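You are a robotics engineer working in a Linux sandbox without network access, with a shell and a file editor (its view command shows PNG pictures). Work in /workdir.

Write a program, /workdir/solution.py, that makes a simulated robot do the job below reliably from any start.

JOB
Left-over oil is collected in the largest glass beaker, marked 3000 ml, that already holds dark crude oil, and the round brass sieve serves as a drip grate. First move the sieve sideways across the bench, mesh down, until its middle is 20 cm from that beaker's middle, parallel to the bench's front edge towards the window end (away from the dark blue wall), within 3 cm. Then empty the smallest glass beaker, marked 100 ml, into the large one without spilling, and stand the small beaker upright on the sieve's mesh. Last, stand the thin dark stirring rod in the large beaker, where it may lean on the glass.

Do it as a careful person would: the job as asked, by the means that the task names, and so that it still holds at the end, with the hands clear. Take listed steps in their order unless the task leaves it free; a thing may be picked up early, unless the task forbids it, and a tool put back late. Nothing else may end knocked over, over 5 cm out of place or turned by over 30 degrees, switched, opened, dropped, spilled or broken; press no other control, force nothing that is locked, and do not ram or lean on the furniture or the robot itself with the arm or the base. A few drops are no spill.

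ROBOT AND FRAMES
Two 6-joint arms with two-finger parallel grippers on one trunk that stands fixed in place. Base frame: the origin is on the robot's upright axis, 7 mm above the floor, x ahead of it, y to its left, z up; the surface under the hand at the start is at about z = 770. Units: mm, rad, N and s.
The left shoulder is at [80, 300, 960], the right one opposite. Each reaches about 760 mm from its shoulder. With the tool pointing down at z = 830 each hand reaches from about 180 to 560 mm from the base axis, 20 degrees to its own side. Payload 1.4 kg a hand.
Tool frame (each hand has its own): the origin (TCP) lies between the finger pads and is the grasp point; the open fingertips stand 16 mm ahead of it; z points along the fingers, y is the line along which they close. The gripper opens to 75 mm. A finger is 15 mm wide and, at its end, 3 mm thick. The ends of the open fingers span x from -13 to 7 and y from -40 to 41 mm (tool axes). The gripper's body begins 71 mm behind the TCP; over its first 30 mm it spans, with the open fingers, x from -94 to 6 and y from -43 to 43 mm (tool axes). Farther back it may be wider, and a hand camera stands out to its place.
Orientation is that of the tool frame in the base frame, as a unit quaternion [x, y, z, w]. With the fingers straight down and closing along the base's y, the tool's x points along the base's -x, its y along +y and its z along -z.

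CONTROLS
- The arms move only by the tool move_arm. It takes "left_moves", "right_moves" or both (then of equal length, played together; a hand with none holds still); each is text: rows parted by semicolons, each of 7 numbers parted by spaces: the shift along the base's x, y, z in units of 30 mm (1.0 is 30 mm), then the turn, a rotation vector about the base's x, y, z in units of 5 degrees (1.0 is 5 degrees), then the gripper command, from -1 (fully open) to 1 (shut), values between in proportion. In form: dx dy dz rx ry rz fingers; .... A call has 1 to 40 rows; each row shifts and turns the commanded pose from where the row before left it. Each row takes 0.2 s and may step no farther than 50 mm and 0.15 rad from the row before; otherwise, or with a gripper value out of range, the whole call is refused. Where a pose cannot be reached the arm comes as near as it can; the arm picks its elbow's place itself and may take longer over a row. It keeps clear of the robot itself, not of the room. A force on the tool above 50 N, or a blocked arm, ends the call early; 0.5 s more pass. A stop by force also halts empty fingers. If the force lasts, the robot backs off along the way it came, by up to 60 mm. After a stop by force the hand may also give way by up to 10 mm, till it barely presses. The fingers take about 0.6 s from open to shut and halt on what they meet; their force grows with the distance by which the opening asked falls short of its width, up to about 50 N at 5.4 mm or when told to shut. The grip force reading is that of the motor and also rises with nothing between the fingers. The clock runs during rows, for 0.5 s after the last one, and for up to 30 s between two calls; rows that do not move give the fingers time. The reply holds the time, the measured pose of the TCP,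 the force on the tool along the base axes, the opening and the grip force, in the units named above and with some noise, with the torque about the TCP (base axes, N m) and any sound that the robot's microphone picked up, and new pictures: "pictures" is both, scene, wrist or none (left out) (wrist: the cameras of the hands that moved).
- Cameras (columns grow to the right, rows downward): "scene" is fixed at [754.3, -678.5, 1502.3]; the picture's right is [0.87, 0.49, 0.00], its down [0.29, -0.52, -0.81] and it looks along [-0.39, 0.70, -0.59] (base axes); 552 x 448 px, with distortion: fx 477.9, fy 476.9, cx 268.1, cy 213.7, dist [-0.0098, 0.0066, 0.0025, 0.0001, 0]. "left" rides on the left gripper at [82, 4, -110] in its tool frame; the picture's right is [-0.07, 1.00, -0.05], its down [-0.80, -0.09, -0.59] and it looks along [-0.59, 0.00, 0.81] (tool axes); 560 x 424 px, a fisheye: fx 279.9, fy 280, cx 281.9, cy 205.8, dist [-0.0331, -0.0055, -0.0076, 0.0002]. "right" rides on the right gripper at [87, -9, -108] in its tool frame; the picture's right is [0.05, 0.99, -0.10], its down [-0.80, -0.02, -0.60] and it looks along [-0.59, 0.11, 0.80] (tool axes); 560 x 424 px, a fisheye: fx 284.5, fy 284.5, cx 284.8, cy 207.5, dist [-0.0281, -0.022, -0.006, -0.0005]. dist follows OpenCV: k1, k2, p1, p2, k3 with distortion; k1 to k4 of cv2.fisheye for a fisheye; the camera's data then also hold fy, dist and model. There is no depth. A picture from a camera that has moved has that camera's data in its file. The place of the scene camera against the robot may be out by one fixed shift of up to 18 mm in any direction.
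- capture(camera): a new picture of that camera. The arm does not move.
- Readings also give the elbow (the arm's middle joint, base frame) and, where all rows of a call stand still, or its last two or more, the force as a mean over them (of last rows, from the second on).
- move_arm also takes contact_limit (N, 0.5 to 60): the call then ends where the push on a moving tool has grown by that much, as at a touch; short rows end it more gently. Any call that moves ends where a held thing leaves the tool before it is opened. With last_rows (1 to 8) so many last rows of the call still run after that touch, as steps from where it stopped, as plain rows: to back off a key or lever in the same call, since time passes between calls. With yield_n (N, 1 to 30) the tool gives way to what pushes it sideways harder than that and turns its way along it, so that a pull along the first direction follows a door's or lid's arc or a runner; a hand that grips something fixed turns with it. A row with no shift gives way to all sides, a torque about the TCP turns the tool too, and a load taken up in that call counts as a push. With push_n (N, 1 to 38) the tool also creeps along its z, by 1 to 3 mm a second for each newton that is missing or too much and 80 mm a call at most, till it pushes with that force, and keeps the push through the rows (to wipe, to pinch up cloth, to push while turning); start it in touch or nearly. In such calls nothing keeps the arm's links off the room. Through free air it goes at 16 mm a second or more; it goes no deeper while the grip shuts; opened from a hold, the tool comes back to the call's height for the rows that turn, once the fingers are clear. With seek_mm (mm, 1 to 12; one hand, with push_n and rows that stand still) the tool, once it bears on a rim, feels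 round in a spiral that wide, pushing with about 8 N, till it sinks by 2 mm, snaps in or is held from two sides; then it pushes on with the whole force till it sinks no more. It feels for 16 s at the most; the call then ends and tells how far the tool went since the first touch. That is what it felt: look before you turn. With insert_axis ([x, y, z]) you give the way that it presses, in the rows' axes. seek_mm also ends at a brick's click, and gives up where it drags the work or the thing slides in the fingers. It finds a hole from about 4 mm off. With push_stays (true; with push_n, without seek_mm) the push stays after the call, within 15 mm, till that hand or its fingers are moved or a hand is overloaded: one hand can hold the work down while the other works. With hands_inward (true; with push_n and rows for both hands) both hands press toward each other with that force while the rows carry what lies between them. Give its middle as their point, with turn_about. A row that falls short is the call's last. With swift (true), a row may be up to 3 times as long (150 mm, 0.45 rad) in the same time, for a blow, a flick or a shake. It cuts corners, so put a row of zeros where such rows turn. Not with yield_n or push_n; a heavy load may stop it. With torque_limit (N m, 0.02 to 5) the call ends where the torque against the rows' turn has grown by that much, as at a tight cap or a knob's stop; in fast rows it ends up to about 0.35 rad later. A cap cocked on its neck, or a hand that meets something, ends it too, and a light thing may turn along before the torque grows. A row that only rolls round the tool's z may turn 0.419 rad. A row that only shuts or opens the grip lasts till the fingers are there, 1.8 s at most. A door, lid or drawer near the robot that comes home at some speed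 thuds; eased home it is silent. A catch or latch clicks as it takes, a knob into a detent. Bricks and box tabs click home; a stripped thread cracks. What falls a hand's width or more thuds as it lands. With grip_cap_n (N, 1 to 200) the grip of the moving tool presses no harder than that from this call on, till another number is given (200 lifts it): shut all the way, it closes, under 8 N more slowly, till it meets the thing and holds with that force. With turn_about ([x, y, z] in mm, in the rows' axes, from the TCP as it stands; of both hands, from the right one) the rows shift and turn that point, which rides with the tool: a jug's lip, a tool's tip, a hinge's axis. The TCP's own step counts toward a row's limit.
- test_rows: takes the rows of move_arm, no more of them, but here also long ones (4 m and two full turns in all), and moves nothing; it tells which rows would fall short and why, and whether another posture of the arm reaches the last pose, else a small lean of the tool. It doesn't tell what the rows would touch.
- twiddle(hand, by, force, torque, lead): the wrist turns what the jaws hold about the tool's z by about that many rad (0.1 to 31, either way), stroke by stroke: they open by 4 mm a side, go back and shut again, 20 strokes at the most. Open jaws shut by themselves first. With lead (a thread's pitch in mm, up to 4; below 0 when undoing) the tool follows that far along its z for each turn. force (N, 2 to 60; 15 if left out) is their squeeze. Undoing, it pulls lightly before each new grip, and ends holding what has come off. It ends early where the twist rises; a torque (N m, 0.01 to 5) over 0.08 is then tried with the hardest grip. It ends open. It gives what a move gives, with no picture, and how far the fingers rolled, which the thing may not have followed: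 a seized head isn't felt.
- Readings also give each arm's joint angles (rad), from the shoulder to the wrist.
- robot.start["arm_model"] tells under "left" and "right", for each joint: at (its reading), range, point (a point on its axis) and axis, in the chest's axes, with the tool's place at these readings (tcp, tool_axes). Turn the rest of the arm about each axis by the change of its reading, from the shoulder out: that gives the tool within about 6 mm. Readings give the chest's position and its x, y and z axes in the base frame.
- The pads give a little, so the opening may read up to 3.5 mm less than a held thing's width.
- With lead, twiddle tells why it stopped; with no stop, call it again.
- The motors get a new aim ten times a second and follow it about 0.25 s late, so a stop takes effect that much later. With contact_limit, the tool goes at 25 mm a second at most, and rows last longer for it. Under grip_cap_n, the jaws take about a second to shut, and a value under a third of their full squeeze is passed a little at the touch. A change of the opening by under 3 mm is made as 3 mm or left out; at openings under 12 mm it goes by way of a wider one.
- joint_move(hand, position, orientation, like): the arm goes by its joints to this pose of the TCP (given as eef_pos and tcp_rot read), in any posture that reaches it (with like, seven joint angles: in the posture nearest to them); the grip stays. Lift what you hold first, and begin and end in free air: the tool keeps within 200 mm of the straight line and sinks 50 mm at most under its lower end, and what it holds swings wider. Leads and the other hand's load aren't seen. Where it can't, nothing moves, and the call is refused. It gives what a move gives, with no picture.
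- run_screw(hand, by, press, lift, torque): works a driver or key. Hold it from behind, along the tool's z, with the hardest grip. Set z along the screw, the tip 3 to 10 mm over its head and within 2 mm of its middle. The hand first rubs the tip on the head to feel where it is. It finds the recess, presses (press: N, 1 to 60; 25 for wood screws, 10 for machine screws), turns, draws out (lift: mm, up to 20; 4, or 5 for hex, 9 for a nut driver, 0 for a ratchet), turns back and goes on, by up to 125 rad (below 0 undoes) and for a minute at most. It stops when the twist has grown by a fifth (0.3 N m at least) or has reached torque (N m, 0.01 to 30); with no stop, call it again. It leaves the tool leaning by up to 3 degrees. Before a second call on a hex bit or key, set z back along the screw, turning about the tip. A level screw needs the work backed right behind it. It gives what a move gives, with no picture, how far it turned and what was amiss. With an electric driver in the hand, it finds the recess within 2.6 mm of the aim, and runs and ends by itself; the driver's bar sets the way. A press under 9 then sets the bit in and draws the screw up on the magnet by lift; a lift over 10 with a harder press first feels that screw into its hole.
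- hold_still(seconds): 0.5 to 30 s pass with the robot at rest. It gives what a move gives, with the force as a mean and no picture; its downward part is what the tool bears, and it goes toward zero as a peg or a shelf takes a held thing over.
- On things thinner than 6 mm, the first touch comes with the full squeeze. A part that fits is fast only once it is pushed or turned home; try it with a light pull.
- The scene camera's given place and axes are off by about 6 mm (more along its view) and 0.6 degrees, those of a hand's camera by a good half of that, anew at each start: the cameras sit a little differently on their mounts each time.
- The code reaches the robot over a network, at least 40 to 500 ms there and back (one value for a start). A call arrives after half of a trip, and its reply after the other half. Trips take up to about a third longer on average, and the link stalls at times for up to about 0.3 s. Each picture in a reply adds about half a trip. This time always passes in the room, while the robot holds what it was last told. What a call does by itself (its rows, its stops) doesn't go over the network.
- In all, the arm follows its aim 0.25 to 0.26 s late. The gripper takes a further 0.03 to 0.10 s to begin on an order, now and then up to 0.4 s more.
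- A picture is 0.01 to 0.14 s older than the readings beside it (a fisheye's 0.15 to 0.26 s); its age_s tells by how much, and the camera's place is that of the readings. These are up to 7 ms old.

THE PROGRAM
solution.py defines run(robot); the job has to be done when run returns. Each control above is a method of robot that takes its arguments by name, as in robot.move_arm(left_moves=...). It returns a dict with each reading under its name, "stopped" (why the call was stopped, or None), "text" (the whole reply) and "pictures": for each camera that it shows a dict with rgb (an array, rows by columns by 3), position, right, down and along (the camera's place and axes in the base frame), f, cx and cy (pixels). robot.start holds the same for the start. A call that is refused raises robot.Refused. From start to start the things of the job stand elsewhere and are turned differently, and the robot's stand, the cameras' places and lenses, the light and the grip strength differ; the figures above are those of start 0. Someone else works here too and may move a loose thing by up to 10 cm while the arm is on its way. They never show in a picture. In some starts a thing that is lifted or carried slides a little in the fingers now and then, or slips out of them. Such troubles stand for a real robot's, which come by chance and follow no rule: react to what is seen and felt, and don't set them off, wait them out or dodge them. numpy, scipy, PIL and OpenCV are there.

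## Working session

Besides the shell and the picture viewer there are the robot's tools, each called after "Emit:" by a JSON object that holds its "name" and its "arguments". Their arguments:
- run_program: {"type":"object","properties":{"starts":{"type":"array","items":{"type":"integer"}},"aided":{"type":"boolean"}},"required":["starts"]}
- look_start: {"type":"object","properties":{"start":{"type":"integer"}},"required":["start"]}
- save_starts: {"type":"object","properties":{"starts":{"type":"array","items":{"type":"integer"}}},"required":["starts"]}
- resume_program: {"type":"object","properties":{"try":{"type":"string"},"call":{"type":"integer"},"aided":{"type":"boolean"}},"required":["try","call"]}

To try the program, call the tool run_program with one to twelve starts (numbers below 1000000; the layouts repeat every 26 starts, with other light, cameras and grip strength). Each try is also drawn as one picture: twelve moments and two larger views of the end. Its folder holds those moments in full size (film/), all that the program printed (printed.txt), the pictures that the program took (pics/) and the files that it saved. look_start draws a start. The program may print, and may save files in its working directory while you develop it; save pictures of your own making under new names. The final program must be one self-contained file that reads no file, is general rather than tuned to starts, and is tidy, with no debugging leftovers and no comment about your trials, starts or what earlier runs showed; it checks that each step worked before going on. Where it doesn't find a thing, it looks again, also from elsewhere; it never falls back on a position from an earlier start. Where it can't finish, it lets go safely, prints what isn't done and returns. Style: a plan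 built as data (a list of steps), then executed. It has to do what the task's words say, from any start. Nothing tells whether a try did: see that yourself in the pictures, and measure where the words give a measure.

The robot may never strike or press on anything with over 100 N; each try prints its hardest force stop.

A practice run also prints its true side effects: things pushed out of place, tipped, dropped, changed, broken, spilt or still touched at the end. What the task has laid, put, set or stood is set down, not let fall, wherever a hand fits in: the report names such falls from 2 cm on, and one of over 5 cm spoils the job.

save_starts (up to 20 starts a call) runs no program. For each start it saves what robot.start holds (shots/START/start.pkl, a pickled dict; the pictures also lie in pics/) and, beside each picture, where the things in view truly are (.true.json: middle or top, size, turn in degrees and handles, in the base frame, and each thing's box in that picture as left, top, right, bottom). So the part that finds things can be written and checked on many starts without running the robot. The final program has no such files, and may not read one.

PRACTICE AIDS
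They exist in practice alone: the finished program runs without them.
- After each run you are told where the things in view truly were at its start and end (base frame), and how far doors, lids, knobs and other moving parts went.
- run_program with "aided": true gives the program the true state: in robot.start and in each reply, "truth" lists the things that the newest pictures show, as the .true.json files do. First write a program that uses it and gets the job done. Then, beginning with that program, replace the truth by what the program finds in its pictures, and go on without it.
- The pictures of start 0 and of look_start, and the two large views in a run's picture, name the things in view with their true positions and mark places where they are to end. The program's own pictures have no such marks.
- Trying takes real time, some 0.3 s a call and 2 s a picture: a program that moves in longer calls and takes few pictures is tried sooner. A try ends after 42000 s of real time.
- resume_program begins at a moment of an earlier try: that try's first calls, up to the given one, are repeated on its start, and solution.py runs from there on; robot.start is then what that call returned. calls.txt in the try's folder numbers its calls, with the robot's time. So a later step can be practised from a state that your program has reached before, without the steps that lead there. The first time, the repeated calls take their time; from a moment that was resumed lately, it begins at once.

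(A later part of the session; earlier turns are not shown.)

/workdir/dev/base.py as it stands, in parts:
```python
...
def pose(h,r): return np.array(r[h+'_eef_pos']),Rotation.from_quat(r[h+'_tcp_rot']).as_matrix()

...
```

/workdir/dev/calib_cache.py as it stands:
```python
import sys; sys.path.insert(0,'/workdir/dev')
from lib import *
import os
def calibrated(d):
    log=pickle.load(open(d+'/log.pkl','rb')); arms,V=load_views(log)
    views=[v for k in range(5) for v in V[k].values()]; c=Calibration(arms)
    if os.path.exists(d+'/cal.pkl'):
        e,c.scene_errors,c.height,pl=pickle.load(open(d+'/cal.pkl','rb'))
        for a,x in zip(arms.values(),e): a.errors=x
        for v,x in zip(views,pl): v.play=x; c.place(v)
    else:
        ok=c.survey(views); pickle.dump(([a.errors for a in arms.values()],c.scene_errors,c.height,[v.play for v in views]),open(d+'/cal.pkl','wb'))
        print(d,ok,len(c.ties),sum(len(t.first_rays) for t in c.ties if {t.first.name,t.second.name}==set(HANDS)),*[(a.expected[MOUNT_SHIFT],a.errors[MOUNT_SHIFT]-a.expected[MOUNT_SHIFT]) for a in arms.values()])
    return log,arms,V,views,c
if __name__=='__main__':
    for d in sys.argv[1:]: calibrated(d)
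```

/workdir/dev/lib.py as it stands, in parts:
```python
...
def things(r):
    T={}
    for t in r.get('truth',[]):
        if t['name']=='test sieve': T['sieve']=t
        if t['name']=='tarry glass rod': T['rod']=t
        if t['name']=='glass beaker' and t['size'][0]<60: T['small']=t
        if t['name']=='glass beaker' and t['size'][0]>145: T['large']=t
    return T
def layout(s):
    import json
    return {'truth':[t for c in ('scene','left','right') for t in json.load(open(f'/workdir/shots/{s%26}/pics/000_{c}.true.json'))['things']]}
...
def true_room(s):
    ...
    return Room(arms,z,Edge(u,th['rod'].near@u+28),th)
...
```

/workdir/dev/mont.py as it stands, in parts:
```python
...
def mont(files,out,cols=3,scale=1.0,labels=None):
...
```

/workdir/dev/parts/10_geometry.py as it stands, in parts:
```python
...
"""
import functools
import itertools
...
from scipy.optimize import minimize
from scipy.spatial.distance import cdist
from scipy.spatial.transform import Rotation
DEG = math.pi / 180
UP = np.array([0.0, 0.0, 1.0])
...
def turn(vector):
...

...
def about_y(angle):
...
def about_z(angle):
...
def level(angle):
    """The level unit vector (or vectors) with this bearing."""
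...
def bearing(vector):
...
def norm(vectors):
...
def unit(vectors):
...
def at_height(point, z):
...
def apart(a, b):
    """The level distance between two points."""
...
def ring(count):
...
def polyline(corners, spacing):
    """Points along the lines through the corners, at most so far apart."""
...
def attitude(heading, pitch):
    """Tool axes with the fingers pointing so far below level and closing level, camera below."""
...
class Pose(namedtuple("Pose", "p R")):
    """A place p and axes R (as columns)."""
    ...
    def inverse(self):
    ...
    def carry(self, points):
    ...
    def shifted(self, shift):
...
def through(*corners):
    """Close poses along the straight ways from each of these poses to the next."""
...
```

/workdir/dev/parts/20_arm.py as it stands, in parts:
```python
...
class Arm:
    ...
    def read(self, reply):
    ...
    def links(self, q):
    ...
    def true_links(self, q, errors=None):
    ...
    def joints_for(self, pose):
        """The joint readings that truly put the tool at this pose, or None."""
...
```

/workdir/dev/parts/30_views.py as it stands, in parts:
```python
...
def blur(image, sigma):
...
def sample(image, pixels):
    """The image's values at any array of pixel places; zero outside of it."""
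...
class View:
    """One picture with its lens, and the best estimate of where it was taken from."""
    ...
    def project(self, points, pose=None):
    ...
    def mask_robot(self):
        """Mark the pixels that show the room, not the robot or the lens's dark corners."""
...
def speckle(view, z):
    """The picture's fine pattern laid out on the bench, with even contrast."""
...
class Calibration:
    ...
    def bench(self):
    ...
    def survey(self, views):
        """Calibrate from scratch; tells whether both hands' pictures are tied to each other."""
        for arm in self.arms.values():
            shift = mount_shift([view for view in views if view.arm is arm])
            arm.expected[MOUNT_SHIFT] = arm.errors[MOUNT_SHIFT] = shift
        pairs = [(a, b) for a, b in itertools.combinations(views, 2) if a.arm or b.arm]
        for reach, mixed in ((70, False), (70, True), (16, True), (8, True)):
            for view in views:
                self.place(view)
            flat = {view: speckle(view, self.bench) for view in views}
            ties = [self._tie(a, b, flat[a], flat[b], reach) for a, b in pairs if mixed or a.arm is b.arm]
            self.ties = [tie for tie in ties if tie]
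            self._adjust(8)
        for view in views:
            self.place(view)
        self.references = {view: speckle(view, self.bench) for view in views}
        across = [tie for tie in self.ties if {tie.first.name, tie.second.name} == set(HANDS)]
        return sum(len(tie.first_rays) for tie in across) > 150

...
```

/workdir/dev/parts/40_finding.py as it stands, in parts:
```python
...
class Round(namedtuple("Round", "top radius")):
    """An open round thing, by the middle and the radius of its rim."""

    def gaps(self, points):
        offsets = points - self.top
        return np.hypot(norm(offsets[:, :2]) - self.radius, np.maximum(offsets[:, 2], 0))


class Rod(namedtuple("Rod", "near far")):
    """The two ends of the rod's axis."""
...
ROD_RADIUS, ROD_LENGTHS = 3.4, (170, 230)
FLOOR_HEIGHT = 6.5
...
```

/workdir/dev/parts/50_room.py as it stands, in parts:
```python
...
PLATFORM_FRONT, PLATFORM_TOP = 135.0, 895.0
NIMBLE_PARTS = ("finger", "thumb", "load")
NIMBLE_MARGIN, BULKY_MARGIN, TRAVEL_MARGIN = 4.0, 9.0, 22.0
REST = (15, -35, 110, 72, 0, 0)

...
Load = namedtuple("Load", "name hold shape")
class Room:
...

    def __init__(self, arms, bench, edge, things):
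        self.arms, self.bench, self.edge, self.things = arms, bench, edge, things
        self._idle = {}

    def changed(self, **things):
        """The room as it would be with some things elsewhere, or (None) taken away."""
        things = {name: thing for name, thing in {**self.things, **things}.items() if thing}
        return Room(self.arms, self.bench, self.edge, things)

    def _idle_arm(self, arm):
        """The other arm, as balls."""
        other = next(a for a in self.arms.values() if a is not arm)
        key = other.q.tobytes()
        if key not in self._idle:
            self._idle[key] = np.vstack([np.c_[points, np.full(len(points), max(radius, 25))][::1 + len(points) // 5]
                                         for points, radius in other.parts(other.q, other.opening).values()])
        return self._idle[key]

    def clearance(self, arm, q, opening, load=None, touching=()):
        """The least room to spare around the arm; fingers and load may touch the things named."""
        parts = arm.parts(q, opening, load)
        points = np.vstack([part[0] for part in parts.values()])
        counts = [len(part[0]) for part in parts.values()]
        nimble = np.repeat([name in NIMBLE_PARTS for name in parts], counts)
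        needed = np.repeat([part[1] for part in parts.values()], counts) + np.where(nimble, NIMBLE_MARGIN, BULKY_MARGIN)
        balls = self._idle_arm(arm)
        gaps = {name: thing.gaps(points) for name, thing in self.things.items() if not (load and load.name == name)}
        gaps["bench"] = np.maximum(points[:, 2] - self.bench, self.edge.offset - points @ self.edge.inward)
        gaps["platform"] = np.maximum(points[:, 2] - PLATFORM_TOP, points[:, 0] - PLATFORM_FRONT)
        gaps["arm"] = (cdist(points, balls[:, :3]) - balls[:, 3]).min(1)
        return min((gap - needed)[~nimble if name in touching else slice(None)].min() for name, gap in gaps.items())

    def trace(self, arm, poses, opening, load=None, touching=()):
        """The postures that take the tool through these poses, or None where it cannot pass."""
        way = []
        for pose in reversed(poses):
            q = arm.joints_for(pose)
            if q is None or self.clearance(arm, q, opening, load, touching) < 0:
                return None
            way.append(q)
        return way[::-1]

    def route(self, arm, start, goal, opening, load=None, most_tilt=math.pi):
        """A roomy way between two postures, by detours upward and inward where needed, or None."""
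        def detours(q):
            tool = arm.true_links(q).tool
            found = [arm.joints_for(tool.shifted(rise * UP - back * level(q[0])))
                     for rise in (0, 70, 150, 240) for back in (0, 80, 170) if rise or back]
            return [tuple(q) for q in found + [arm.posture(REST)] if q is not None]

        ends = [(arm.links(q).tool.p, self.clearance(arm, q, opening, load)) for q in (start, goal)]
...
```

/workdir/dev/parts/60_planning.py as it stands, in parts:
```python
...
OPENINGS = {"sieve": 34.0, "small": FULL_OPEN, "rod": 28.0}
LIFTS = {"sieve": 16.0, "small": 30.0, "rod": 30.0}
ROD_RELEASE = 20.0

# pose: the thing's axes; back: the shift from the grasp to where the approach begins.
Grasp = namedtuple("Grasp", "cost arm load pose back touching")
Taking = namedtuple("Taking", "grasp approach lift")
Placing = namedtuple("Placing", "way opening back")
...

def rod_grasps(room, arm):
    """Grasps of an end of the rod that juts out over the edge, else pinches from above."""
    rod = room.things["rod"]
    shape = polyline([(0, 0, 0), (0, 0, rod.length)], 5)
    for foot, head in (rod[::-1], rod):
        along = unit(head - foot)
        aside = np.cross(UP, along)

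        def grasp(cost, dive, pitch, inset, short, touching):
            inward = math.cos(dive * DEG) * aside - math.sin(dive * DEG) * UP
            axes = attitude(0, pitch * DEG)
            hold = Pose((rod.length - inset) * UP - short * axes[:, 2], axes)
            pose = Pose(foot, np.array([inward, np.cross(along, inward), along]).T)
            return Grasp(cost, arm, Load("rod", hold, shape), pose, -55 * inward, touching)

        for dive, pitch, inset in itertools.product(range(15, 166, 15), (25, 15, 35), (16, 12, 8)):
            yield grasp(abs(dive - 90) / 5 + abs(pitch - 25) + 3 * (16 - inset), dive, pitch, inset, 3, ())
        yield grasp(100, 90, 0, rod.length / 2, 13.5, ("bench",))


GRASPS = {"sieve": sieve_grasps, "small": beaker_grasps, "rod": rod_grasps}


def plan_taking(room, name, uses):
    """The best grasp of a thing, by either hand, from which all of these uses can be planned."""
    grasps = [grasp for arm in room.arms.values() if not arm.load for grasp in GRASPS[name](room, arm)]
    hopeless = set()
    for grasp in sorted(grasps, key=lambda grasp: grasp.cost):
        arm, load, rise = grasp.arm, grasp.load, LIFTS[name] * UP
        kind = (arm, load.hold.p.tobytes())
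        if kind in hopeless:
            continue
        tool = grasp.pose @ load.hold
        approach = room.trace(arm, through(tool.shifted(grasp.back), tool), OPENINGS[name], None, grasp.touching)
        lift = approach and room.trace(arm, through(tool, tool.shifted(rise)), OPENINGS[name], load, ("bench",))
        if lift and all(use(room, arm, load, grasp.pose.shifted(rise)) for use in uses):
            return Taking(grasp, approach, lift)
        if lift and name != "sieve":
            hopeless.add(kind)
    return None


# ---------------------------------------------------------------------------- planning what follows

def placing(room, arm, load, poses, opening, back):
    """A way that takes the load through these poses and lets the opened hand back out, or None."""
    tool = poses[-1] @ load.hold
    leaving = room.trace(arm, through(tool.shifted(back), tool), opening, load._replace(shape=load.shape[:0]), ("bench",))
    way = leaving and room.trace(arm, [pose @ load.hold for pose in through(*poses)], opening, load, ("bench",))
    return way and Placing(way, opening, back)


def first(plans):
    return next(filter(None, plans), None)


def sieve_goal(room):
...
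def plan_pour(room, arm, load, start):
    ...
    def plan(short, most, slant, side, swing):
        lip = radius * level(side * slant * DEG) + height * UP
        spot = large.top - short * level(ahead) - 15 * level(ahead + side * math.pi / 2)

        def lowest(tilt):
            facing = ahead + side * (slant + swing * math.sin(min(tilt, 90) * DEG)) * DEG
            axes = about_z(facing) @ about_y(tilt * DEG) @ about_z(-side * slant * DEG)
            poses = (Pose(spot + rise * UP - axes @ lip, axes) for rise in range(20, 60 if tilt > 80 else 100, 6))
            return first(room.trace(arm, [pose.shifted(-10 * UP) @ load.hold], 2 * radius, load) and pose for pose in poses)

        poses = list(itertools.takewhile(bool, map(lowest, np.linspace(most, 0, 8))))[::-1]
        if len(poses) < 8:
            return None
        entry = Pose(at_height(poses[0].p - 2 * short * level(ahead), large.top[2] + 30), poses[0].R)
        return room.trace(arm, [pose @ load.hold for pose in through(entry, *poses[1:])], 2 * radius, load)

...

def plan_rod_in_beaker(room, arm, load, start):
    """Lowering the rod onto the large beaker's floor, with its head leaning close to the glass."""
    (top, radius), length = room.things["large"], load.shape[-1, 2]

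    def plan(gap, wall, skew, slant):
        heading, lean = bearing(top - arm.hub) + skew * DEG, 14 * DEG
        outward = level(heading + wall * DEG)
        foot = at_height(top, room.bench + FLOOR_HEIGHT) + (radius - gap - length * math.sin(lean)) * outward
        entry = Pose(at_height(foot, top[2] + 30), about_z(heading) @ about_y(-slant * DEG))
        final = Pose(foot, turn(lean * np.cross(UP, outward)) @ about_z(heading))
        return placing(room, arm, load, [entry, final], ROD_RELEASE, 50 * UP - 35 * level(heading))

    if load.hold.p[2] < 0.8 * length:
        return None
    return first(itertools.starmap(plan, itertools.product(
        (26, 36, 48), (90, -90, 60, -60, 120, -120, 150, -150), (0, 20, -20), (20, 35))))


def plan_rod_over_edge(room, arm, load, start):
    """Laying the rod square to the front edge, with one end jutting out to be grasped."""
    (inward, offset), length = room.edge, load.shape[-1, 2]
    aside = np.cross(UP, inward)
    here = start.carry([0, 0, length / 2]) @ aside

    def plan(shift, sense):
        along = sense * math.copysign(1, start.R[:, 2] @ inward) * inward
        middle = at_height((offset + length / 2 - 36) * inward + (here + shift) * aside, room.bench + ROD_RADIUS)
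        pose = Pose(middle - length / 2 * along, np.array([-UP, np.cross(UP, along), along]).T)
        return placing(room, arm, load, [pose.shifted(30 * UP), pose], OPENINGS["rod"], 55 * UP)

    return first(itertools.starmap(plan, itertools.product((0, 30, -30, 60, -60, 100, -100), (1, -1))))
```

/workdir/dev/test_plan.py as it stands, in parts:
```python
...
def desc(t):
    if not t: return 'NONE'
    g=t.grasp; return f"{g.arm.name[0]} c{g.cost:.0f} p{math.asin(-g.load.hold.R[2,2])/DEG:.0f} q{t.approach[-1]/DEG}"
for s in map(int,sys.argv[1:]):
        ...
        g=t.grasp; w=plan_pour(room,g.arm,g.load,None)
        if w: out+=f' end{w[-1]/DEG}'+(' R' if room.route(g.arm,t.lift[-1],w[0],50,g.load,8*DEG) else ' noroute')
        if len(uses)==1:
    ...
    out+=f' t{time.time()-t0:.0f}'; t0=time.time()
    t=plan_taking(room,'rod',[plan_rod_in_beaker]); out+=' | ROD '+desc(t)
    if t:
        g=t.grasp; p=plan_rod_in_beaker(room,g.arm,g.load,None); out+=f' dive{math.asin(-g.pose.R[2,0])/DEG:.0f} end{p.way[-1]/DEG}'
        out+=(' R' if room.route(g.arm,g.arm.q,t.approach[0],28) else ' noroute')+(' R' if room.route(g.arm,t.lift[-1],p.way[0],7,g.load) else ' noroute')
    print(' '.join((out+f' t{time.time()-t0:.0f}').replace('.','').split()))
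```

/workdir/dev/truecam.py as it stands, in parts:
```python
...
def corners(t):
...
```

```bash
cd /workdir && export OMP_NUM_THREADS=1 OPENBLAS_NUM_THREADS=1 && sed -i 's/^PLATFORM_FRONT, PLATFORM_TOP = .*/PLATFORM_FRONT, PLATFORM_TOP = 165.0, 862.0/' dev/parts/50_room.py && cd dev && python3 -c "
import pickle,numpy as np
print(np.round(np.degrees(pickle.load(open('/workdir/shots/0/start.pkl','rb'))['arm_model']['right']['range'])).tolist())" && cat > t1.py <<'E'
from lib import *
np.set_printoptions(precision=0)
JOINT_LOW[3:]=-4; JOINT_HIGH[3:]=4; lim=np.array([85,85,115])*DEG
for s in map(int,sys.argv[1:]):
    room=true_room(s); del room.things['small']; room.things['sieve']=Round(at_height(sieve_goal(room),room.things['sieve'].top[2]),73)
    rod=room.things['rod']; along=-rod.along; aside=np.cross(UP,along); dives=(5,10,15,20,30,45,60,90,150,160,165,170,175)
    arm=room.arms['right']; print(s,dives)
    for a in (0,10,20,30,45):
        row=''
        for dive in dives:
            inward=math.cos(dive*DEG)*aside-math.sin(dive*DEG)*UP; axes=attitude(0,a*DEG)
            tool=Pose(rod.far,np.array([inward,np.cross(along,inward),along]).T)@Pose((rod.length-12)*UP-3*axes[:,2],axes); q=arm.joints_for(tool)
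            if q is None: row+=' -'; continue
            ex=(abs(q[3:])-lim)/DEG; c=room.clearance(arm,q,28,None,())
            row+=' -' if ex.max()>20 else f" j{4+ex.argmax()}{ex.max():+.0f}/c{c:.0f}"
        print('  a',a,row)
E
python3 t1.py 0 13 16 24 7
```

```text
[[-148.0, 173.0], [-88.0, 118.0], [0.0, 0.0], [2.0, 175.0], [-88.0, 88.0], [2.0, 178.0], [-118.0, 118.0]]
0 (5, 10, 15, 20, 30, 45, 60, 90, 150, 160, 165, 170, 175)
  a 0  j4+5/c-27 j4+0/c-17 j4-5/c-15 j4-10/c-7 j6-6/c-13 j6+4/c-7 j6+14/c-9 - j6+20/c-20 j6+5/c-26 j6-2/c-20 j6-10/c-30 j6-17/c-26
  a 10  j4-0/c-26 j4-6/c-17 j4-11/c-17 j6-13/c-18 j6-7/c-19 j6+2/c-21 j6+12/c-21 - - j6+11/c-39 j6+2/c-39 j6-7/c-39 j6-16/c-40
  a 20  j4-6/c-36 j4-12/c-34 j6-17/c-34 j6-14/c-35 j6-9/c-36 j6-0/c-33 j6+9/c-34 - - - j6+12/c-67 j6+0/c-67 j6-12/c-67
  a 30  j4-12/c-62 j4-18/c-62 j6-17/c-63 j6-15/c-63 j6-10/c-58 j6-2/c-48 j6+6/c-45 - - - - - j6+6/c-92
  a 45  j6-23/c-98 j6-20/c-98 j6-18/c-98 j6-15/c-94 j6-11/c-85 j6-4/c-76 j6+3/c-72 - - - - - -
13 (5, 10, 15, 20, 30, 45, 60, 90, 150, 160, 165, 170, 175)
  a 0  - - j4+18/c-19 j4+13/c-9 j4+2/c-18 j6+8/c6 j6+17/c6 - - - - - j6+5/c-40
  a 10  - j4+16/c-19 j4+10/c-7 j4+5/c4 j6-2/c4 j6+8/c4 j6+17/c4 - - - - - -
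  a 20  j4+15/c-29 j4+9/c-17 j4+2/c-5 j4-4/c2 j6-0/c2 j6+10/c2 j6+18/c2 - - - j6+16/c-21 - -
  a 30  j4+8/c-28 j4+1/c-16 j4-7/c-3 j6-6/c-2 j6+3/c-2 j6+13/c0 j6+20/c0 - - - - - -
  a 45  j4-5/c-34 j6-8/c-34 j6-1/c-34 j6+5/c-34 j6+15/c-34 - - - - - - - -
16 (5, 10, 15, 20, 30, 45, 60, 90, 150, 160, 165, 170, 175)
  a 0  - - j4+20/c-22 j4+14/c-12 j4+1/c-18 j6+11/c6 - - - - - - j6+6/c-40
  a 10  - j4+18/c-17 j4+11/c-6 j4+4/c4 j6+2/c4 j6+13/c4 - - - - - - -
  a 20  j4+17/c-28 j4+9/c-15 j4+1/c-3 j6-4/c2 j6+5/c2 j6+16/c2 - - - - j6+17/c-7 j4+17/c-14 -
  a 30  j4+8/c-27 j4-1/c-14 j6-5/c-1 j6+1/c0 j6+11/c0 - - - j6+18/c-16 - - - -
  a 45  j5-5/c-1 j6+5/c-1 j6+15/c-1 - - - - - - - - - -
24 (5, 10, 15, 20, 30, 45, 60, 90, 150, 160, 165, 170, 175)
  a 0  - - - - j4+9/c-15 j6+19/c6 - - - - - - j6+10/c-40
  a 10  - - j4+19/c-6 j4+10/c1 j6+10/c-2 - - - - - - - -
  a 20  - j4+14/c-16 j4+4/c-3 j6+6/c2 j6+17/c2 - - - - - j6+17/c2 j6+6/c2 j4+16/c2
  a 30  j4+12/c-29 j6+1/c-15 j6+10/c-2 j6+18/c0 - - - - j6+20/c0 j6+9/c0 j4+10/c0 - -
  a 45  - - - - - - - - j4+15/c-1 - - - -
7 (5, 10, 15, 20, 30, 45, 60, 90, 150, 160, 165, 170, 175)
  a 0  - - - - j4+18/c-14 j6+19/c6 - - - - - - -
  a 10  - - - j4+18/c-0 j6+11/c-3 - - - - - - - j6+11/c-0
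  a 20  - - j4+10/c-5 j6+8/c2 j6+19/c2 - - - - - j6+13/c2 j6+2/c2 j4+12/c0
  a 30  j4+18/c-24 j6+4/c-16 j6+14/c-3 - - - - - j6+18/c0 j6+7/c0 j4+4/c0 j4+14/c0 -
  a 45  - - - - - - - - j6+7/c-1 j4+18/c-1 - - -
```

```bash
cd /workdir && export OMP_NUM_THREADS=1 OPENBLAS_NUM_THREADS=1 && cat > dev/t2.py <<'E'
from calib_cache import *
from mont import mont
ims=[]; ds=['26','27','2','4','5','33','36','12','17','18','24','25']
for d in ds:
    log,arms,V,views,c=calibrated('/workdir/runs/007_start'+d)
    F=[speckle(v,c.bench) for v in views]; E=[blur(f*f,4)+0.08 for f in F]
    P=np.array([blur(F[i]*F[j],4)/np.sqrt(E[i]*E[j]) for i,j in itertools.combinations(range(len(F)),2) if norm(views[i].pose.p-views[j].pose.p)>80])
    P.sort(0); m=P[-4:].mean(0)
    im=np.dstack([np.clip((m-0.3)*450,0,255).astype(np.uint8)]*3)
    for t in layout(int(d))['truth']:
        if 'centre' in t and 'moves' not in t and 'rod' not in t['name'] and t['centre'][2]>c.bench:
            p=(np.array(t['centre'][:2])-WORK_AREA.low)/2; cv2.circle(im,(int(p[1]),int(p[0])),int(t['size'][1]/4),(0,0,255),1)
    ims.append(im[::-1,::-1].copy())
mont(ims,'/workdir/view/m.png',3,0.66,ds)
E
cd dev && python3 t2.py
```

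```text
(no output)
```

View /workdir/view/m.png

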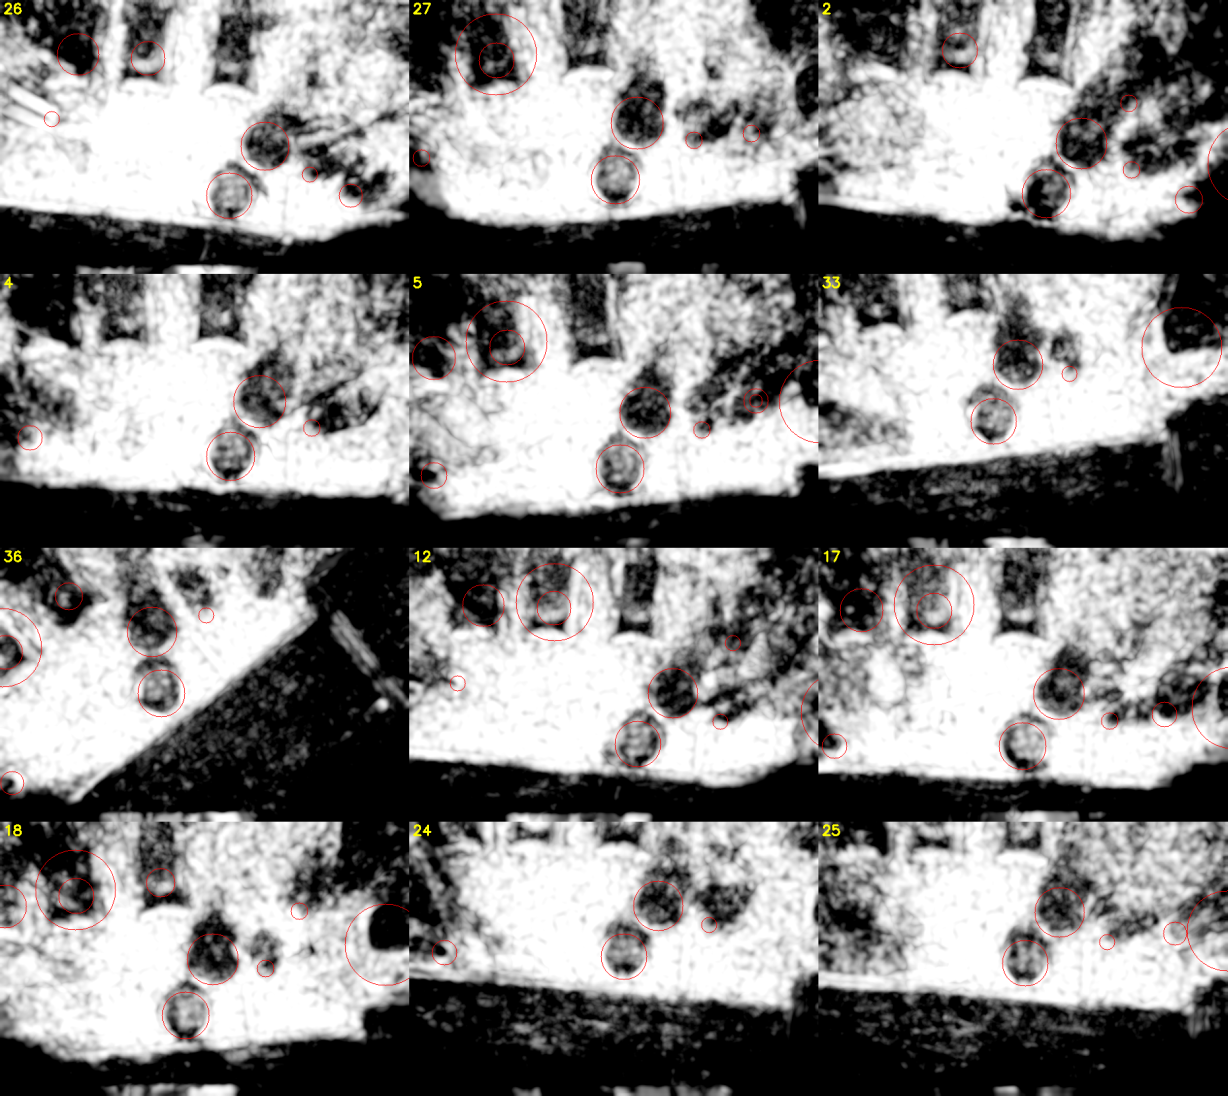

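```bash
cd /workdir && export OMP_NUM_THREADS=1 OPENBLAS_NUM_THREADS=1 && python3 - <<'E'
p='dev/parts/60_planning.py'; s=open(p).read()
a=s.index('def rod_grasps('); b=s.index('# ---------------------------------------------------------------------------- planning what follows')
s=s[:a]+'''def rod_grasps(room, arm):
    """Full grasps of an end that juts out over the edge; fingertip pinches of an end or the middle."""
    rod = room.things["rod"]
    shape = polyline([(0, 0, 0), (0, 0, rod.length)], 5)
    for foot, head in (rod[::-1], rod):
        along = unit(head - foot)
        styles = [(40 + abs(pitch - 15), 90, pitch, 11, PINCH_DEPTH) for pitch in (15, 8, 0)]
        styles += [(100 + abs(pitch), 90, pitch, rod.length / 2, PINCH_DEPTH) for pitch in (0, -10, -20)]
        if room.edge.offset - head @ room.edge.inward > 15:
            styles += [(abs(dive - 90) / 5 + abs(pitch - 22) + 2 * (14 - inset), dive, pitch, inset, 5)
                       for dive in range(30, 151, 15) for pitch in (22, 12) for inset in (14, 9)]
        for cost, dive, pitch, inset, depth in styles:
            inward = math.cos(dive * DEG) * np.cross(UP, along) - math.sin(dive * DEG) * UP
            axes = attitude(0, pitch * DEG)
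            hold = Pose((rod.length - inset) * UP - depth * axes[:, 2], axes)
            pose = Pose(foot, np.array([inward, np.cross(along, inward), along]).T)
            yield Grasp(cost, arm, Load("rod", hold, shape), pose, -50 * inward, depth == PINCH_DEPTH)


GRASPS = {"sieve": sieve_grasps, "small": beaker_grasps, "rod": rod_grasps}


def plan_taking(room, name, uses, hopeless=None):
    """The best grasp of a thing, by either hand, from which all of these uses can be planned."""
    hopeless = set() if hopeless is None else hopeless
    grasps = [grasp for arm in room.arms.values() if not arm.load for grasp in GRASPS[name](room, arm)]
    for grasp in sorted(grasps, key=lambda grasp: grasp.cost + apart(grasp.pose.p, grasp.arm.hub) / 20):
        arm, load, rise = grasp.arm, grasp.load, LIFTS[name] * UP
        kind = (arm, tuple(load.hold.p.round(1)))
        if kind in hopeless:
            continue
        tool = grasp.pose @ load.hold
        approach = room.trace(arm, [tool.shifted(grasp.back), tool], OPENINGS[name], None, grasp.grounded)
        lift = approach and room.trace(arm, [grasp.pose, grasp.pose.shifted(rise)], OPENINGS[name], load, True)
        if lift and all(use(room, arm, load, grasp.pose.shifted(rise)) for use in uses):
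            return Taking(grasp, approach, lift)
        if lift and name != "sieve":
            hopeless.add(kind)
    return None


'''+s[b:]
s=s.replace('ROD_RELEASE = 20.0','ROD_RELEASE, PINCH_DEPTH = 20.0, 13.0').replace('pose back touching','pose back grounded').replace(', ())\n',', False)\n')
s=s.replace("# pose: the thing's axes; back: the shift from the grasp to where the approach begins.","# pose: the thing's axes; back: the shift to where the approach begins; grounded: tips on the bench.")
a=s.index('def placing('); b=s.index('def first(')
s=s[:a]+'''def placing(room, arm, load, poses, opening, back):
    """A way that takes the load through these poses and lets the opened hand back out, or None."""
    way = room.trace(arm, poses, opening, load, True)
    tool = poses[-1] @ load.hold
    leaving = way and room.changed(**{load.name: None}).trace(arm, [tool, tool.shifted(back)], opening, None, True)
    return leaving and Placing(way, opening, back)


'''+s[b:]
s=s.replace("[pose.shifted(-10 * UP) @ load.hold]","[pose.shifted(-10 * UP)]").replace("[pose @ load.hold for pose in through(entry, *poses[1:])]","[entry] + poses[1:]")
a=s.index('def plan_rod_in_beaker(')
s=s[:a]+'''def plan_rod_in_beaker(room, arm, load, start):
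    """Lowering the rod onto the large beaker's floor so that it tips only a little to meet the glass."""
    (top, radius), length = room.things["large"], load.shape[-1, 2]
    floor, inner = at_height(top, room.bench + FLOOR_HEIGHT), radius - 2 * ROD_RADIUS
    if load.hold.p[2] < 0.8 * length:
        return None
    stances = []
    for beyond, aside, toward, lean in itertools.product(
            range(-24, 41, 8), (0, 14, -14, 28, -28), np.arange(0, 360, 30) * DEG, np.array([8, 13, 18, 23]) * DEG):
        foot = np.array([beyond, aside, 0]) - length * math.sin(lean) * level(toward)
        if norm(foot) < inner - 15:
            passed = foot @ level(toward)
            resting = math.asin((math.sqrt(passed ** 2 + inner ** 2 - foot @ foot) - passed) / length)
            fall = length / 2 * (math.cos(lean) - math.cos(resting))
            stances += [(fall + 15 * abs(resting - 22 * DEG) + abs(skew) / 10, skew, foot, toward, lean)
                        for skew in (0, 20, -20)]

    def plan(skew, foot, toward, lean):
        facing = about_z(bearing(top - arm.hub) + skew * DEG)
        final = Pose(floor + facing @ foot, facing @ turn(lean * level(toward + math.pi / 2)))
        entries = (Pose(at_height((final.p + floor) / 2, top[2] + 30), facing @ about_y(-slant * DEG))
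                   for slant in (10, 25))
        return first(placing(room, arm, load, [entry, final], ROD_RELEASE, 45 * UP - 25 * facing[:, 0])
                     for entry in entries)

    return first(plan(*stance[1:]) for stance in sorted(stances, key=lambda stance: stance[0]))


def plan_rod_laid_anew(room, arm, load, start):
    """Laying the rod down again where one of its ends can be taken for standing it in the beaker."""
    (inward, offset), length = room.edge, load.shape[-1, 2]
    aside, here = np.cross(UP, inward), start.carry([0, 0, length / 2])
    if load.hold.p[2] > 0.8 * length:
        return None
    options, hopeless = [], set()
    for shift, twist in itertools.product(range(-60, 241, 30), range(-120, 121, 20)):
        axes = about_z(twist * DEG) @ start.R
        square = abs(axes[:, 2] @ inward)
        depths = [(60, 25 + square * length / 2)] + [(0, square * (length / 2 - 42))] * int(square > 0.7)
        for cost, depth in depths:
            middle = at_height((offset + depth) * inward + (here @ aside + shift) * aside, room.bench + ROD_RADIUS)
            options.append((cost + abs(shift) / 4 + abs(twist) / 2, Pose(middle - length / 2 * axes[:, 2], axes)))

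    def plan(pose):
        later = room.changed(rod=Rod(*pose.carry(load.shape[[0, -1]])))
        laying = placing(room, arm, load, [pose.shifted(30 * UP), pose], OPENINGS["rod"], 50 * UP)
        return laying and plan_taking(later, "rod", [plan_rod_in_beaker], hopeless) and laying

    return first(plan(pose) for _, pose in sorted(options, key=lambda option: option[0]))


'''
open(p,'w').write(s)

p='dev/parts/50_room.py'; s=open(p).read()
a=s.index('    def __init__('); b=s.index('    def route(')
s=s[:a]+'''    def __init__(self, arms, bench, edge, things):
        self.arms, self.bench, self.edge, self.things = arms, bench, edge, things
        self.zone = np.full(3, -np.inf)
        self._idle = {}
        self.widen_zone()

    def _zone_axes(self):
        aside = np.cross(UP, self.edge.inward)
        return np.array([-aside, aside, self.edge.inward]).T

    def widen_zone(self):
        """Other things may stand anywhere but around the job's own: to the right, left and behind."""
        reached = np.array([thing.middle for thing in self.things.values()]) @ self._zone_axes()
        self.zone = np.maximum(self.zone, reached.max(0) + ZONE_MARGINS)

    def changed(self, **things):
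        """The room as it would be with some things elsewhere, or (None) taken away."""
        room = copy.copy(self)
        room.things = {name: thing for name, thing in {**self.things, **things}.items() if thing}
        return room

    def _idle_arm(self, arm):
        """The other arm, as balls."""
        other = next(a for a in self.arms.values() if a is not arm)
        key = other.q.tobytes()
        if key not in self._idle:
            self._idle[key] = np.vstack([np.c_[points, np.full(len(points), max(radius, 25))][::1 + len(points) // 9]
                                         for points, radius in other.parts(other.q, other.opening, other.load).values()])
        return self._idle[key]

    def clearance(self, arm, q, opening, load=None, grounded=False):
        """The least room to spare around the arm; if grounded, fingers and load may touch the bench."""
        parts = arm.parts(q, opening, load)
        points = np.vstack([part[0] for part in parts.values()])
        counts = [len(part[0]) for part in parts.values()]
        nimble = np.repeat([name in NIMBLE_PARTS for name in parts], counts)
        needed = np.repeat([part[1] for part in parts.values()], counts) + np.where(nimble, NIMBLE_MARGIN, BULKY_MARGIN)
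        balls, height = self._idle_arm(arm), points[:, 2] - self.bench
        before_edge = self.edge.offset - points @ self.edge.inward
        gaps = [thing.gaps(points) for name, thing in self.things.items() if not (load and load.name == name)]
        gaps += [np.where(nimble & grounded, np.inf, np.maximum(height, before_edge)),
                 np.maximum(np.maximum(self.zone - points @ self._zone_axes(),
                                       height[:, None] - ZONE_HEIGHTS).min(1), before_edge + 30),
                 np.maximum(points[:, 2] - PLATFORM_TOP, points[:, 0] - PLATFORM_FRONT),
                 (cdist(points, balls[:, :3]) - balls[:, 3]).min(1)]
        return (np.min(gaps, 0) - needed).min()

    def trace(self, arm, corners, opening, load=None, grounded=False):
        """Postures that take the load, or else the tool, straight through these poses, or None."""
        def posture(pose):
            q = arm.joints_for(pose @ load.hold if load else pose)
            return None if q is None or self.clearance(arm, q, opening, load, grounded) < 0 else q

        if any(posture(pose) is None for pose in corners[::-1]):
            return None
        poses = through(*corners)
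        way = list(itertools.takewhile(lambda q: q is not None, map(posture, poses)))
        return way if len(way) == len(poses) else None

'''+s[b:]
s=s.replace('REST = ','ZONE_MARGINS, ZONE_HEIGHTS = np.array([90.0, 330.0, 125.0]), np.array([230.0, 230.0, 600.0])\nREST = ')
open(p,'w').write(s)
p='dev/parts/40_finding.py'; s=open(p).read()
s=s.replace('''of its rim."""

''','''of its rim."""

    @property
    def middle(self):
        return self.top

''',1); open(p,'w').write(s)
p='dev/test_plan.py'; s=open(p).read()
s=s.replace('''    t=plan_taking(room,'rod',[plan_rod_in_beaker]); out+=' | ROD '+desc(t)
''','''    t=plan_taking(room,'rod',[plan_rod_in_beaker]); out+=' | ROD '
    if not t:
        t=plan_taking(room,'rod',[plan_rod_laid_anew]); out+=desc(t)
        if t:
            g=t.grasp; p=plan_rod_laid_anew(room,g.arm,g.load,g.pose); room.things['rod']=r=Rod(*(g.arm.true_links(p.way[-1]).tool@g.load.hold.inverse()).carry(g.load.shape[[0,-1]]))
            t=plan_taking(room,'rod',[plan_rod_in_beaker]); out+=f' RELAY{r.near[:2]}{r.far[:2]} '
    out+=desc(t)
''').replace(' q{t.approach[-1]/DEG}','{t.approach[-1][3:]/DEG if g.load.name==\'rod\' else \'\'}').replace(" end{w[-1]/DEG}","").replace(" end{p.way[-1]/DEG}","")
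open(p,'w').write(s)
E
sed -i 's/^import functools/import copy\nimport functools/' dev/parts/10_geometry.py
cd dev; seq 0 25 | xargs -P2 -n2 python3 test_plan.py | sort -n
```

```text
0: SV l c0 p60 off0 R t0 | SM 2pour r c0 p35 R t0 | ROD r c110 p-10[21 2 14] RELAY[ 240 -213][ 414 -298] r c40 p15[61 -6 21] dive90 noroute noroute t1
1: SV l c0 p60 off0 R t0 | SM 2pour r c0 p35 R t0 | ROD l c9 p22[-15 -11 101] dive45 R R t0
2: SV l c0 p60 off0 R t0 | SM 2pour r c0 p35 R t0 | ROD r c110 p-10[34 3 16] RELAY[ 231 -202][ 412 -294] r c10 p12[ 33 12 -105] dive90 R R t1
3: SV l c0 p60 off0 R t0 | SM 2pour r c0 p35 R t0 | ROD l c6 p22[ 8 -14 104] dive60 R noroute t0
4: SV l c0 p60 off0 R t0 | SM 2pour r c0 p35 R t0 | ROD l c32 p12[-34 9 102] dive30 R noroute t4
5: SV l c0 p60 off0 R t0 | SM 2pour r c0 p35 R t0 | ROD r c110 p-10[32 2 10] RELAY[ 258 -185][ 455 -238] r c47 p8[66 -3 21] dive90 R noroute t1
6: SV l c0 p60 off0 R t0 | SM 2pour r c0 p35 R t0 | ROD l c6 p22[ 1 -9 110] dive60 R noroute t0
7: SV l c0 p60 off0 R t0 | SM 1pour r c30 p25 R relay[522 14] l c0 p35 t2 | ROD l c9 p22[-26 2 113] dive45 R R t2
8: SV l c0 p60 off0 R t0 | SM 2pour r c0 p35 R t0 | ROD l c6 p22[ 8 -11 107] dive60 R noroute t1
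9: SV l c0 p60 off0 R t0 | SM 2pour r c0 p35 R t0 | ROD r c12 p22[ 67 46 -111] dive30 R R t0
10: SV l c0 p60 off0 R t0 | SM 1betw NONE t0 | ROD l c6 p22[ 26 -19 96] dive60 R R t0
11: SV l c0 p60 off0 R t0 | SM 2pour r c0 p35 R t0 | ROD r c110 p-10[38 4 21] RELAY[ 259 -145][ 450 -218] r c10 p12[ 32 12 -107] dive90 R R t1
12: SV l c0 p60 off0 R t0 | SM 2pour r c0 p35 R t0 | ROD r c110 p-10[22 2 13] RELAY[ 239 -212][ 416 -295] r c40 p15[62 -5 21] dive90 R noroute t1
13: SV l c0 p60 off0 R t0 | SM 2pour r c0 p35 R t0 | ROD l c3 p22[ 25 -15 112] dive75 R R t0
14: SV l c0 p60 off0 R t0 | SM 2pour r c0 p35 R t0 | ROD l c3 p22[ 27 -14 114] dive75 R R t1
15: SV l c8 p42 off0 R t0 | SM 1pour r c0 p35 R relay[534 -12] l c0 p35 t1 | ROD r c110 p-10[48 3 17] RELAY[ 408 -178][ 587 -258] r c9 p22[ 70 39 -114] dive45 R noroute t6
16: SV l c0 p50 off0 R t0 | SM 2pour r c0 p35 R t0 | ROD r c110 p-10[39 3 18] RELAY[ 354 -164][ 548 -181] r c22 p22[ 70 49 -114] dive30 R R t14
17: SV l c0 p60 off0 R t0 | SM 2pour r c0 p35 R t0 | ROD r c110 p-10[29 4 22] RELAY[ 230 -155][ 415 -233] r c40 p15[65 -7 27] dive90 noroute noroute t1
18: SV l c0 p60 off0 R t0 | SM 2pour r c0 p35 R t0 | ROD l c13 p12[ 29 -8 104] dive75 R noroute t0
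19: SV l c0 p60 off0 R t0 | SM 2pour r c0 p35 R t0 | ROD l c3 p22[ 23 -17 108] dive75 R noroute t0
20: SV l c0 p60 off0 R t0 | SM 2pour r c0 p35 R t0 | ROD l c6 p22[ 4 -9 110] dive60 R R t1
21: SV l c0 p60 off0 R t0 | SM 2pour r c0 p35 R t0 | ROD r c110 p-10[37 3 16] RELAY[ 261 -163][ 455 -226] r c10 p12[ 30 11 -114] dive90 R R t1
22: SV l c0 p60 off0 R t0 | SM 2pour r c0 p35 R t0 | ROD l c3 p22[ 22 -15 111] dive75 noroute noroute t1
23: SV l c0 p60 off0 R t0 | SM 2pour r c0 p35 R t0 | ROD r c110 p-10[24 2 12] RELAY[ 256 -198][ 441 -261] r c40 p15[68 -5 20] dive90 R R t1
24: SV l c15 p35 off5 R t0 | SM 1pour r c10 p31 R relay[556 2] l c0 p35 t2 | ROD r c110 p-10[51 3 15] RELAY[ 436 -142][ 574 -280] r c9 p22[-47 13 -99] dive45 R R t3
25: SV l c8 p42 off0 R t0 | SM 1pour r c0 p35 R relay[532 -12] l c0 p35 t1 | ROD r c110 p-10[48 3 17] RELAY[ 406 -179][ 584 -258] r c9 p22[ 70 39 -114] dive45 R noroute t6
```

```bash
cd /workdir && export OMP_NUM_THREADS=1 OPENBLAS_NUM_THREADS=1 && cat > dev/t1.py <<'E'
from lib import *
st=pickle.load(open('/workdir/shots/0/start.pkl','rb')); arms={h:Arm(h,st) for h in HANDS}
P={}
for s in (0,7,13,17,18,24):
    r=true_room(s); T=dict(r.things); T['goal']=Round(sieve_goal(r)+44*UP,73)
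    for n,t in T.items(): P.setdefault(n,[]).append(np.linspace(*t,12) if n=='rod' else t.top+t.radius*ring(12))
V={h:View(h,st['pictures'][h],arms) for h in HANDS}; M={h:arms[h].links(arms[h].q).tool.inverse()@V[h].given for h in HANDS}
res=[]
for op in (0,75):
  for h in HANDS: V[h].postures={arms[h]:(arms[h].q,op)}; V[h].mask_robot()
  for q in itertools.product((-30,-20,-10),(-35,-20),(85,100),(65,75,83),(-35,-20,0),(-60,-40,-20,0,20)):
    pts=np.vstack([p for n,(p,r) in arms['right'].parts(arms['right'].posture(q),op).items() if 'arm' not in n])
    if pts[:,1].max()>-295 or pts[:,2].min()<1130: continue
    vis={h+n:sample(V[h].clear,V[h].project(np.array(p),arms[h].links(arms[h].posture(q)).tool@M[h])).mean() for h in HANDS for n,p in P.items()}
    res.append((np.mean(list(vis.values())),op,q,arms['right'].links(arms['right'].posture(q)).tool.p,pts[:,1].max().round(),np.array(list(vis.values()))))
for r in sorted(res,key=lambda r:-r[0])[:6]: print(*r)
E
cd dev; python3 t1.py
```

```text
0.9976996 0 (-30, -35, 100, 65, -20, -60) [ 276.  -400.6 1161. ] -301.0 [1. 1. 1. 1. 1. 1. 1. 1. 1. 1.]
0.9930555 0 (-30, -20, 85, 75, -20, -60) [ 300.6 -414.8 1165.6] -323.0 [1.  1.  1.  1.  1.  1.  0.9 1.  1.  1. ]
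0.9858276 0 (-30, -20, 85, 65, -20, -60) [ 329.  -431.2 1192.9] -331.0 [1.  1.  1.  0.9 1.  1.  1.  1.  1.  1. ]
0.97653806 0 (-20, -20, 85, 65, 0, -60) [ 325.2 -437.3 1194.8] -319.0 [1.  0.9 1.  0.9 1.  1.  1.  1.  1.  1. ]
0.9756361 0 (-30, -35, 85, 75, 0, -60) [ 215.6 -434.1 1224. ] -309.0 [1.  1.  1.  0.8 1.  1.  1.  1.  1.  1. ]
0.9708333 0 (-30, -20, 85, 75, -35, -60) [ 315.9 -373.9 1174.2] -301.0 [1.  1.  1.  1.  1.  1.  1.  0.9 0.8 1. ]
```

```bash
cd /workdir && export OMP_NUM_THREADS=1 OPENBLAS_NUM_THREADS=1 && python3 - <<'E'
p='dev/parts/50_room.py'; s=open(p).read()
s=s.replace('REST = (15, -35, 110, 72, 0, 0)','REST = (-30, -35, 100, 65, -20, -60)')
a=s.index('    def route(')
s=s[:a]+'''    def route(self, arm, start, goal, opening, load=None):
        """A short, roomy way between two postures that keeps a beaker or sieve upright, or None."""
        ends = [(arm.true_links(q).tool, self.clearance(arm, q, opening, load)) for q in (start, goal)]

        def roomy(q, care):
            tool = arm.true_links(q).tool
            if load and load.name != "rod":
                upright = [(pose.R @ load.hold.R.T)[2, 2] for pose in (tool, ends[0][0], ends[1][0])]
                if upright[0] < min(upright[1:]) - 0.008:
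                    return False
            eased = [spare - 2 + 0.15 * care * norm(tool.p - end.p) for end, spare in ends]
            return self.clearance(arm, q, opening, load) >= min(care * TRAVEL_MARGIN, *eased)

        def waypoints():
            for where, how in ((0, 0), (1, 1), (0.5, 0.5), (0, 0.5), (1, 0.5), (0, 1), (1, 0)):
                place, axes = (arm.true_links(start + share * (goal - start)).tool for share in (where, how))
                for rise, back in itertools.product((0, 60, 130, 220, 320), (-70, 0, 70, 150)):
                    shift = rise * UP - back * level(bearing(place.p - arm.hub))
                    yield arm.joints_for(Pose(place.p + shift, axes.R))

        for care in (1.0, 0.5, 0.1):
            nodes = np.array([start, goal] + [q for q in waypoints() if q is not None and roomy(q, care)])
            lengths, passable = cdist(nodes, nodes) + 0.2, set()
            for _ in range(400):
                before, path = dijkstra(lengths, indices=0, return_predecessors=True)[1], [1]
                while path[0] > 0:
                    path.insert(0, before[path[0]])
                if path[0] < 0:
                    break
                untried = [leg for leg in zip(path, path[1:]) if leg not in passable]
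                if not untried:
                    return list(polyline(nodes[path], 0.02))
                for a, b in untried:
                    way = polyline(nodes[[a, b]], 0.02)
                    if all(roomy(q, care) for q in itertools.chain(way[3::8], way)):
                        passable.add((a, b))
                    else:
                        lengths[a, b] = lengths[b, a] = np.inf
        return None


'''
open(p,'w').write(s)
E
sed -i 's/^from scipy.spatial.distance/from scipy.sparse.csgraph import dijkstra\nfrom scipy.spatial.distance/' dev/parts/10_geometry.py
cd dev; seq 0 25 | xargs -P2 -n2 python3 test_plan.py | sort -n | sed 's/ SV l c0 p60 off0 R t0 | SM 2pour r c0 p35 R t0 |//'
```

```text
10: SV l c0 p60 off0 R t0 | SM 1betw NONE t0 | ROD l c6 p22[ 26 -19 96] dive60 R R t1Traceback (most recent call last):
  File "/workdir/dev/test_plan.py", line 21, in <module>
    if w: out+=f''+(' R' if room.route(g.arm,t.lift[-1],w[0],50,g.load,8*DEG) else ' noroute')
                            ~~~~~~~~~~^^^^^^^^^^^^^^^^^^^^^^^^^^^^^^^^^^^^^^^
TypeError: Room.route() takes from 5 to 6 positional arguments but 7 were given
Traceback (most recent call last):
  File "/workdir/dev/test_plan.py", line 21, in <module>
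    if w: out+=f''+(' R' if room.route(g.arm,t.lift[-1],w[0],50,g.load,8*DEG) else ' noroute')
                            ~~~~~~~~~~^^^^^^^^^^^^^^^^^^^^^^^^^^^^^^^^^^^^^^^
TypeError: Room.route() takes from 5 to 6 positional arguments but 7 were given
Traceback (most recent call last):
  File "/workdir/dev/test_plan.py", line 21, in <module>
    if w: out+=f''+(' R' if room.route(g.arm,t.lift[-1],w[0],50,g.load,8*DEG) else ' noroute')
                            ~~~~~~~~~~^^^^^^^^^^^^^^^^^^^^^^^^^^^^^^^^^^^^^^^
TypeError: Room.route() takes from 5 to 6 positional arguments but 7 were given
Traceback (most recent call last):
  File "/workdir/dev/test_plan.py", line 21, in <module>
    if w: out+=f''+(' R' if room.route(g.arm,t.lift[-1],w[0],50,g.load,8*DEG) else ' noroute')
                            ~~~~~~~~~~^^^^^^^^^^^^^^^^^^^^^^^^^^^^^^^^^^^^^^^
TypeError: Room.route() takes from 5 to 6 positional arguments but 7 were given
Traceback (most recent call last):
  File "/workdir/dev/test_plan.py", line 21, in <module>
    if w: out+=f''+(' R' if room.route(g.arm,t.lift[-1],w[0],50,g.load,8*DEG) else ' noroute')
                            ~~~~~~~~~~^^^^^^^^^^^^^^^^^^^^^^^^^^^^^^^^^^^^^^^
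TypeError: Room.route() takes from 5 to 6 positional arguments but 7 were given
Traceback (most recent call last):
  File "/workdir/dev/test_plan.py", line 21, in <module>
    if w: out+=f''+(' R' if room.route(g.arm,t.lift[-1],w[0],50,g.load,8*DEG) else ' noroute')
                            ~~~~~~~~~~^^^^^^^^^^^^^^^^^^^^^^^^^^^^^^^^^^^^^^^
TypeError: Room.route() takes from 5 to 6 positional arguments but 7 were given
Traceback (most recent call last):
  File "/workdir/dev/test_plan.py", line 21, in <module>
    if w: out+=f''+(' R' if room.route(g.arm,t.lift[-1],w[0],50,g.load,8*DEG) else ' noroute')
                            ~~~~~~~~~~^^^^^^^^^^^^^^^^^^^^^^^^^^^^^^^^^^^^^^^
TypeError: Room.route() takes from 5 to 6 positional arguments but 7 were given
Traceback (most recent call last):
  File "/workdir/dev/test_plan.py", line 21, in <module>
    if w: out+=f''+(' R' if room.route(g.arm,t.lift[-1],w[0],50,g.load,8*DEG) else ' noroute')
                            ~~~~~~~~~~^^^^^^^^^^^^^^^^^^^^^^^^^^^^^^^^^^^^^^^
TypeError: Room.route() takes from 5 to 6 positional arguments but 7 were given
Traceback (most recent call last):
  File "/workdir/dev/test_plan.py", line 21, in <module>
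    if w: out+=f''+(' R' if room.route(g.arm,t.lift[-1],w[0],50,g.load,8*DEG) else ' noroute')
                            ~~~~~~~~~~^^^^^^^^^^^^^^^^^^^^^^^^^^^^^^^^^^^^^^^
TypeError: Room.route() takes from 5 to 6 positional arguments but 7 were given
Traceback (most recent call last):
  File "/workdir/dev/test_plan.py", line 21, in <module>
    if w: out+=f''+(' R' if room.route(g.arm,t.lift[-1],w[0],50,g.load,8*DEG) else ' noroute')
                            ~~~~~~~~~~^^^^^^^^^^^^^^^^^^^^^^^^^^^^^^^^^^^^^^^
TypeError: Room.route() takes from 5 to 6 positional arguments but 7 were given
Traceback (most recent call last):
  File "/workdir/dev/test_plan.py", line 21, in <module>
    if w: out+=f''+(' R' if room.route(g.arm,t.lift[-1],w[0],50,g.load,8*DEG) else ' noroute')
                            ~~~~~~~~~~^^^^^^^^^^^^^^^^^^^^^^^^^^^^^^^^^^^^^^^
TypeError: Room.route() takes from 5 to 6 positional arguments but 7 were given
Traceback (most recent call last):
  File "/workdir/dev/test_plan.py", line 21, in <module>
    if w: out+=f''+(' R' if room.route(g.arm,t.lift[-1],w[0],50,g.load,8*DEG) else ' noroute')
                            ~~~~~~~~~~^^^^^^^^^^^^^^^^^^^^^^^^^^^^^^^^^^^^^^^
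TypeError: Room.route() takes from 5 to 6 positional arguments but 7 were given
Traceback (most recent call last):
  File "/workdir/dev/test_plan.py", line 21, in <module>
    if w: out+=f''+(' R' if room.route(g.arm,t.lift[-1],w[0],50,g.load,8*DEG) else ' noroute')
                            ~~~~~~~~~~^^^^^^^^^^^^^^^^^^^^^^^^^^^^^^^^^^^^^^^
TypeError: Room.route() takes from 5 to 6 positional arguments but 7 were given
```

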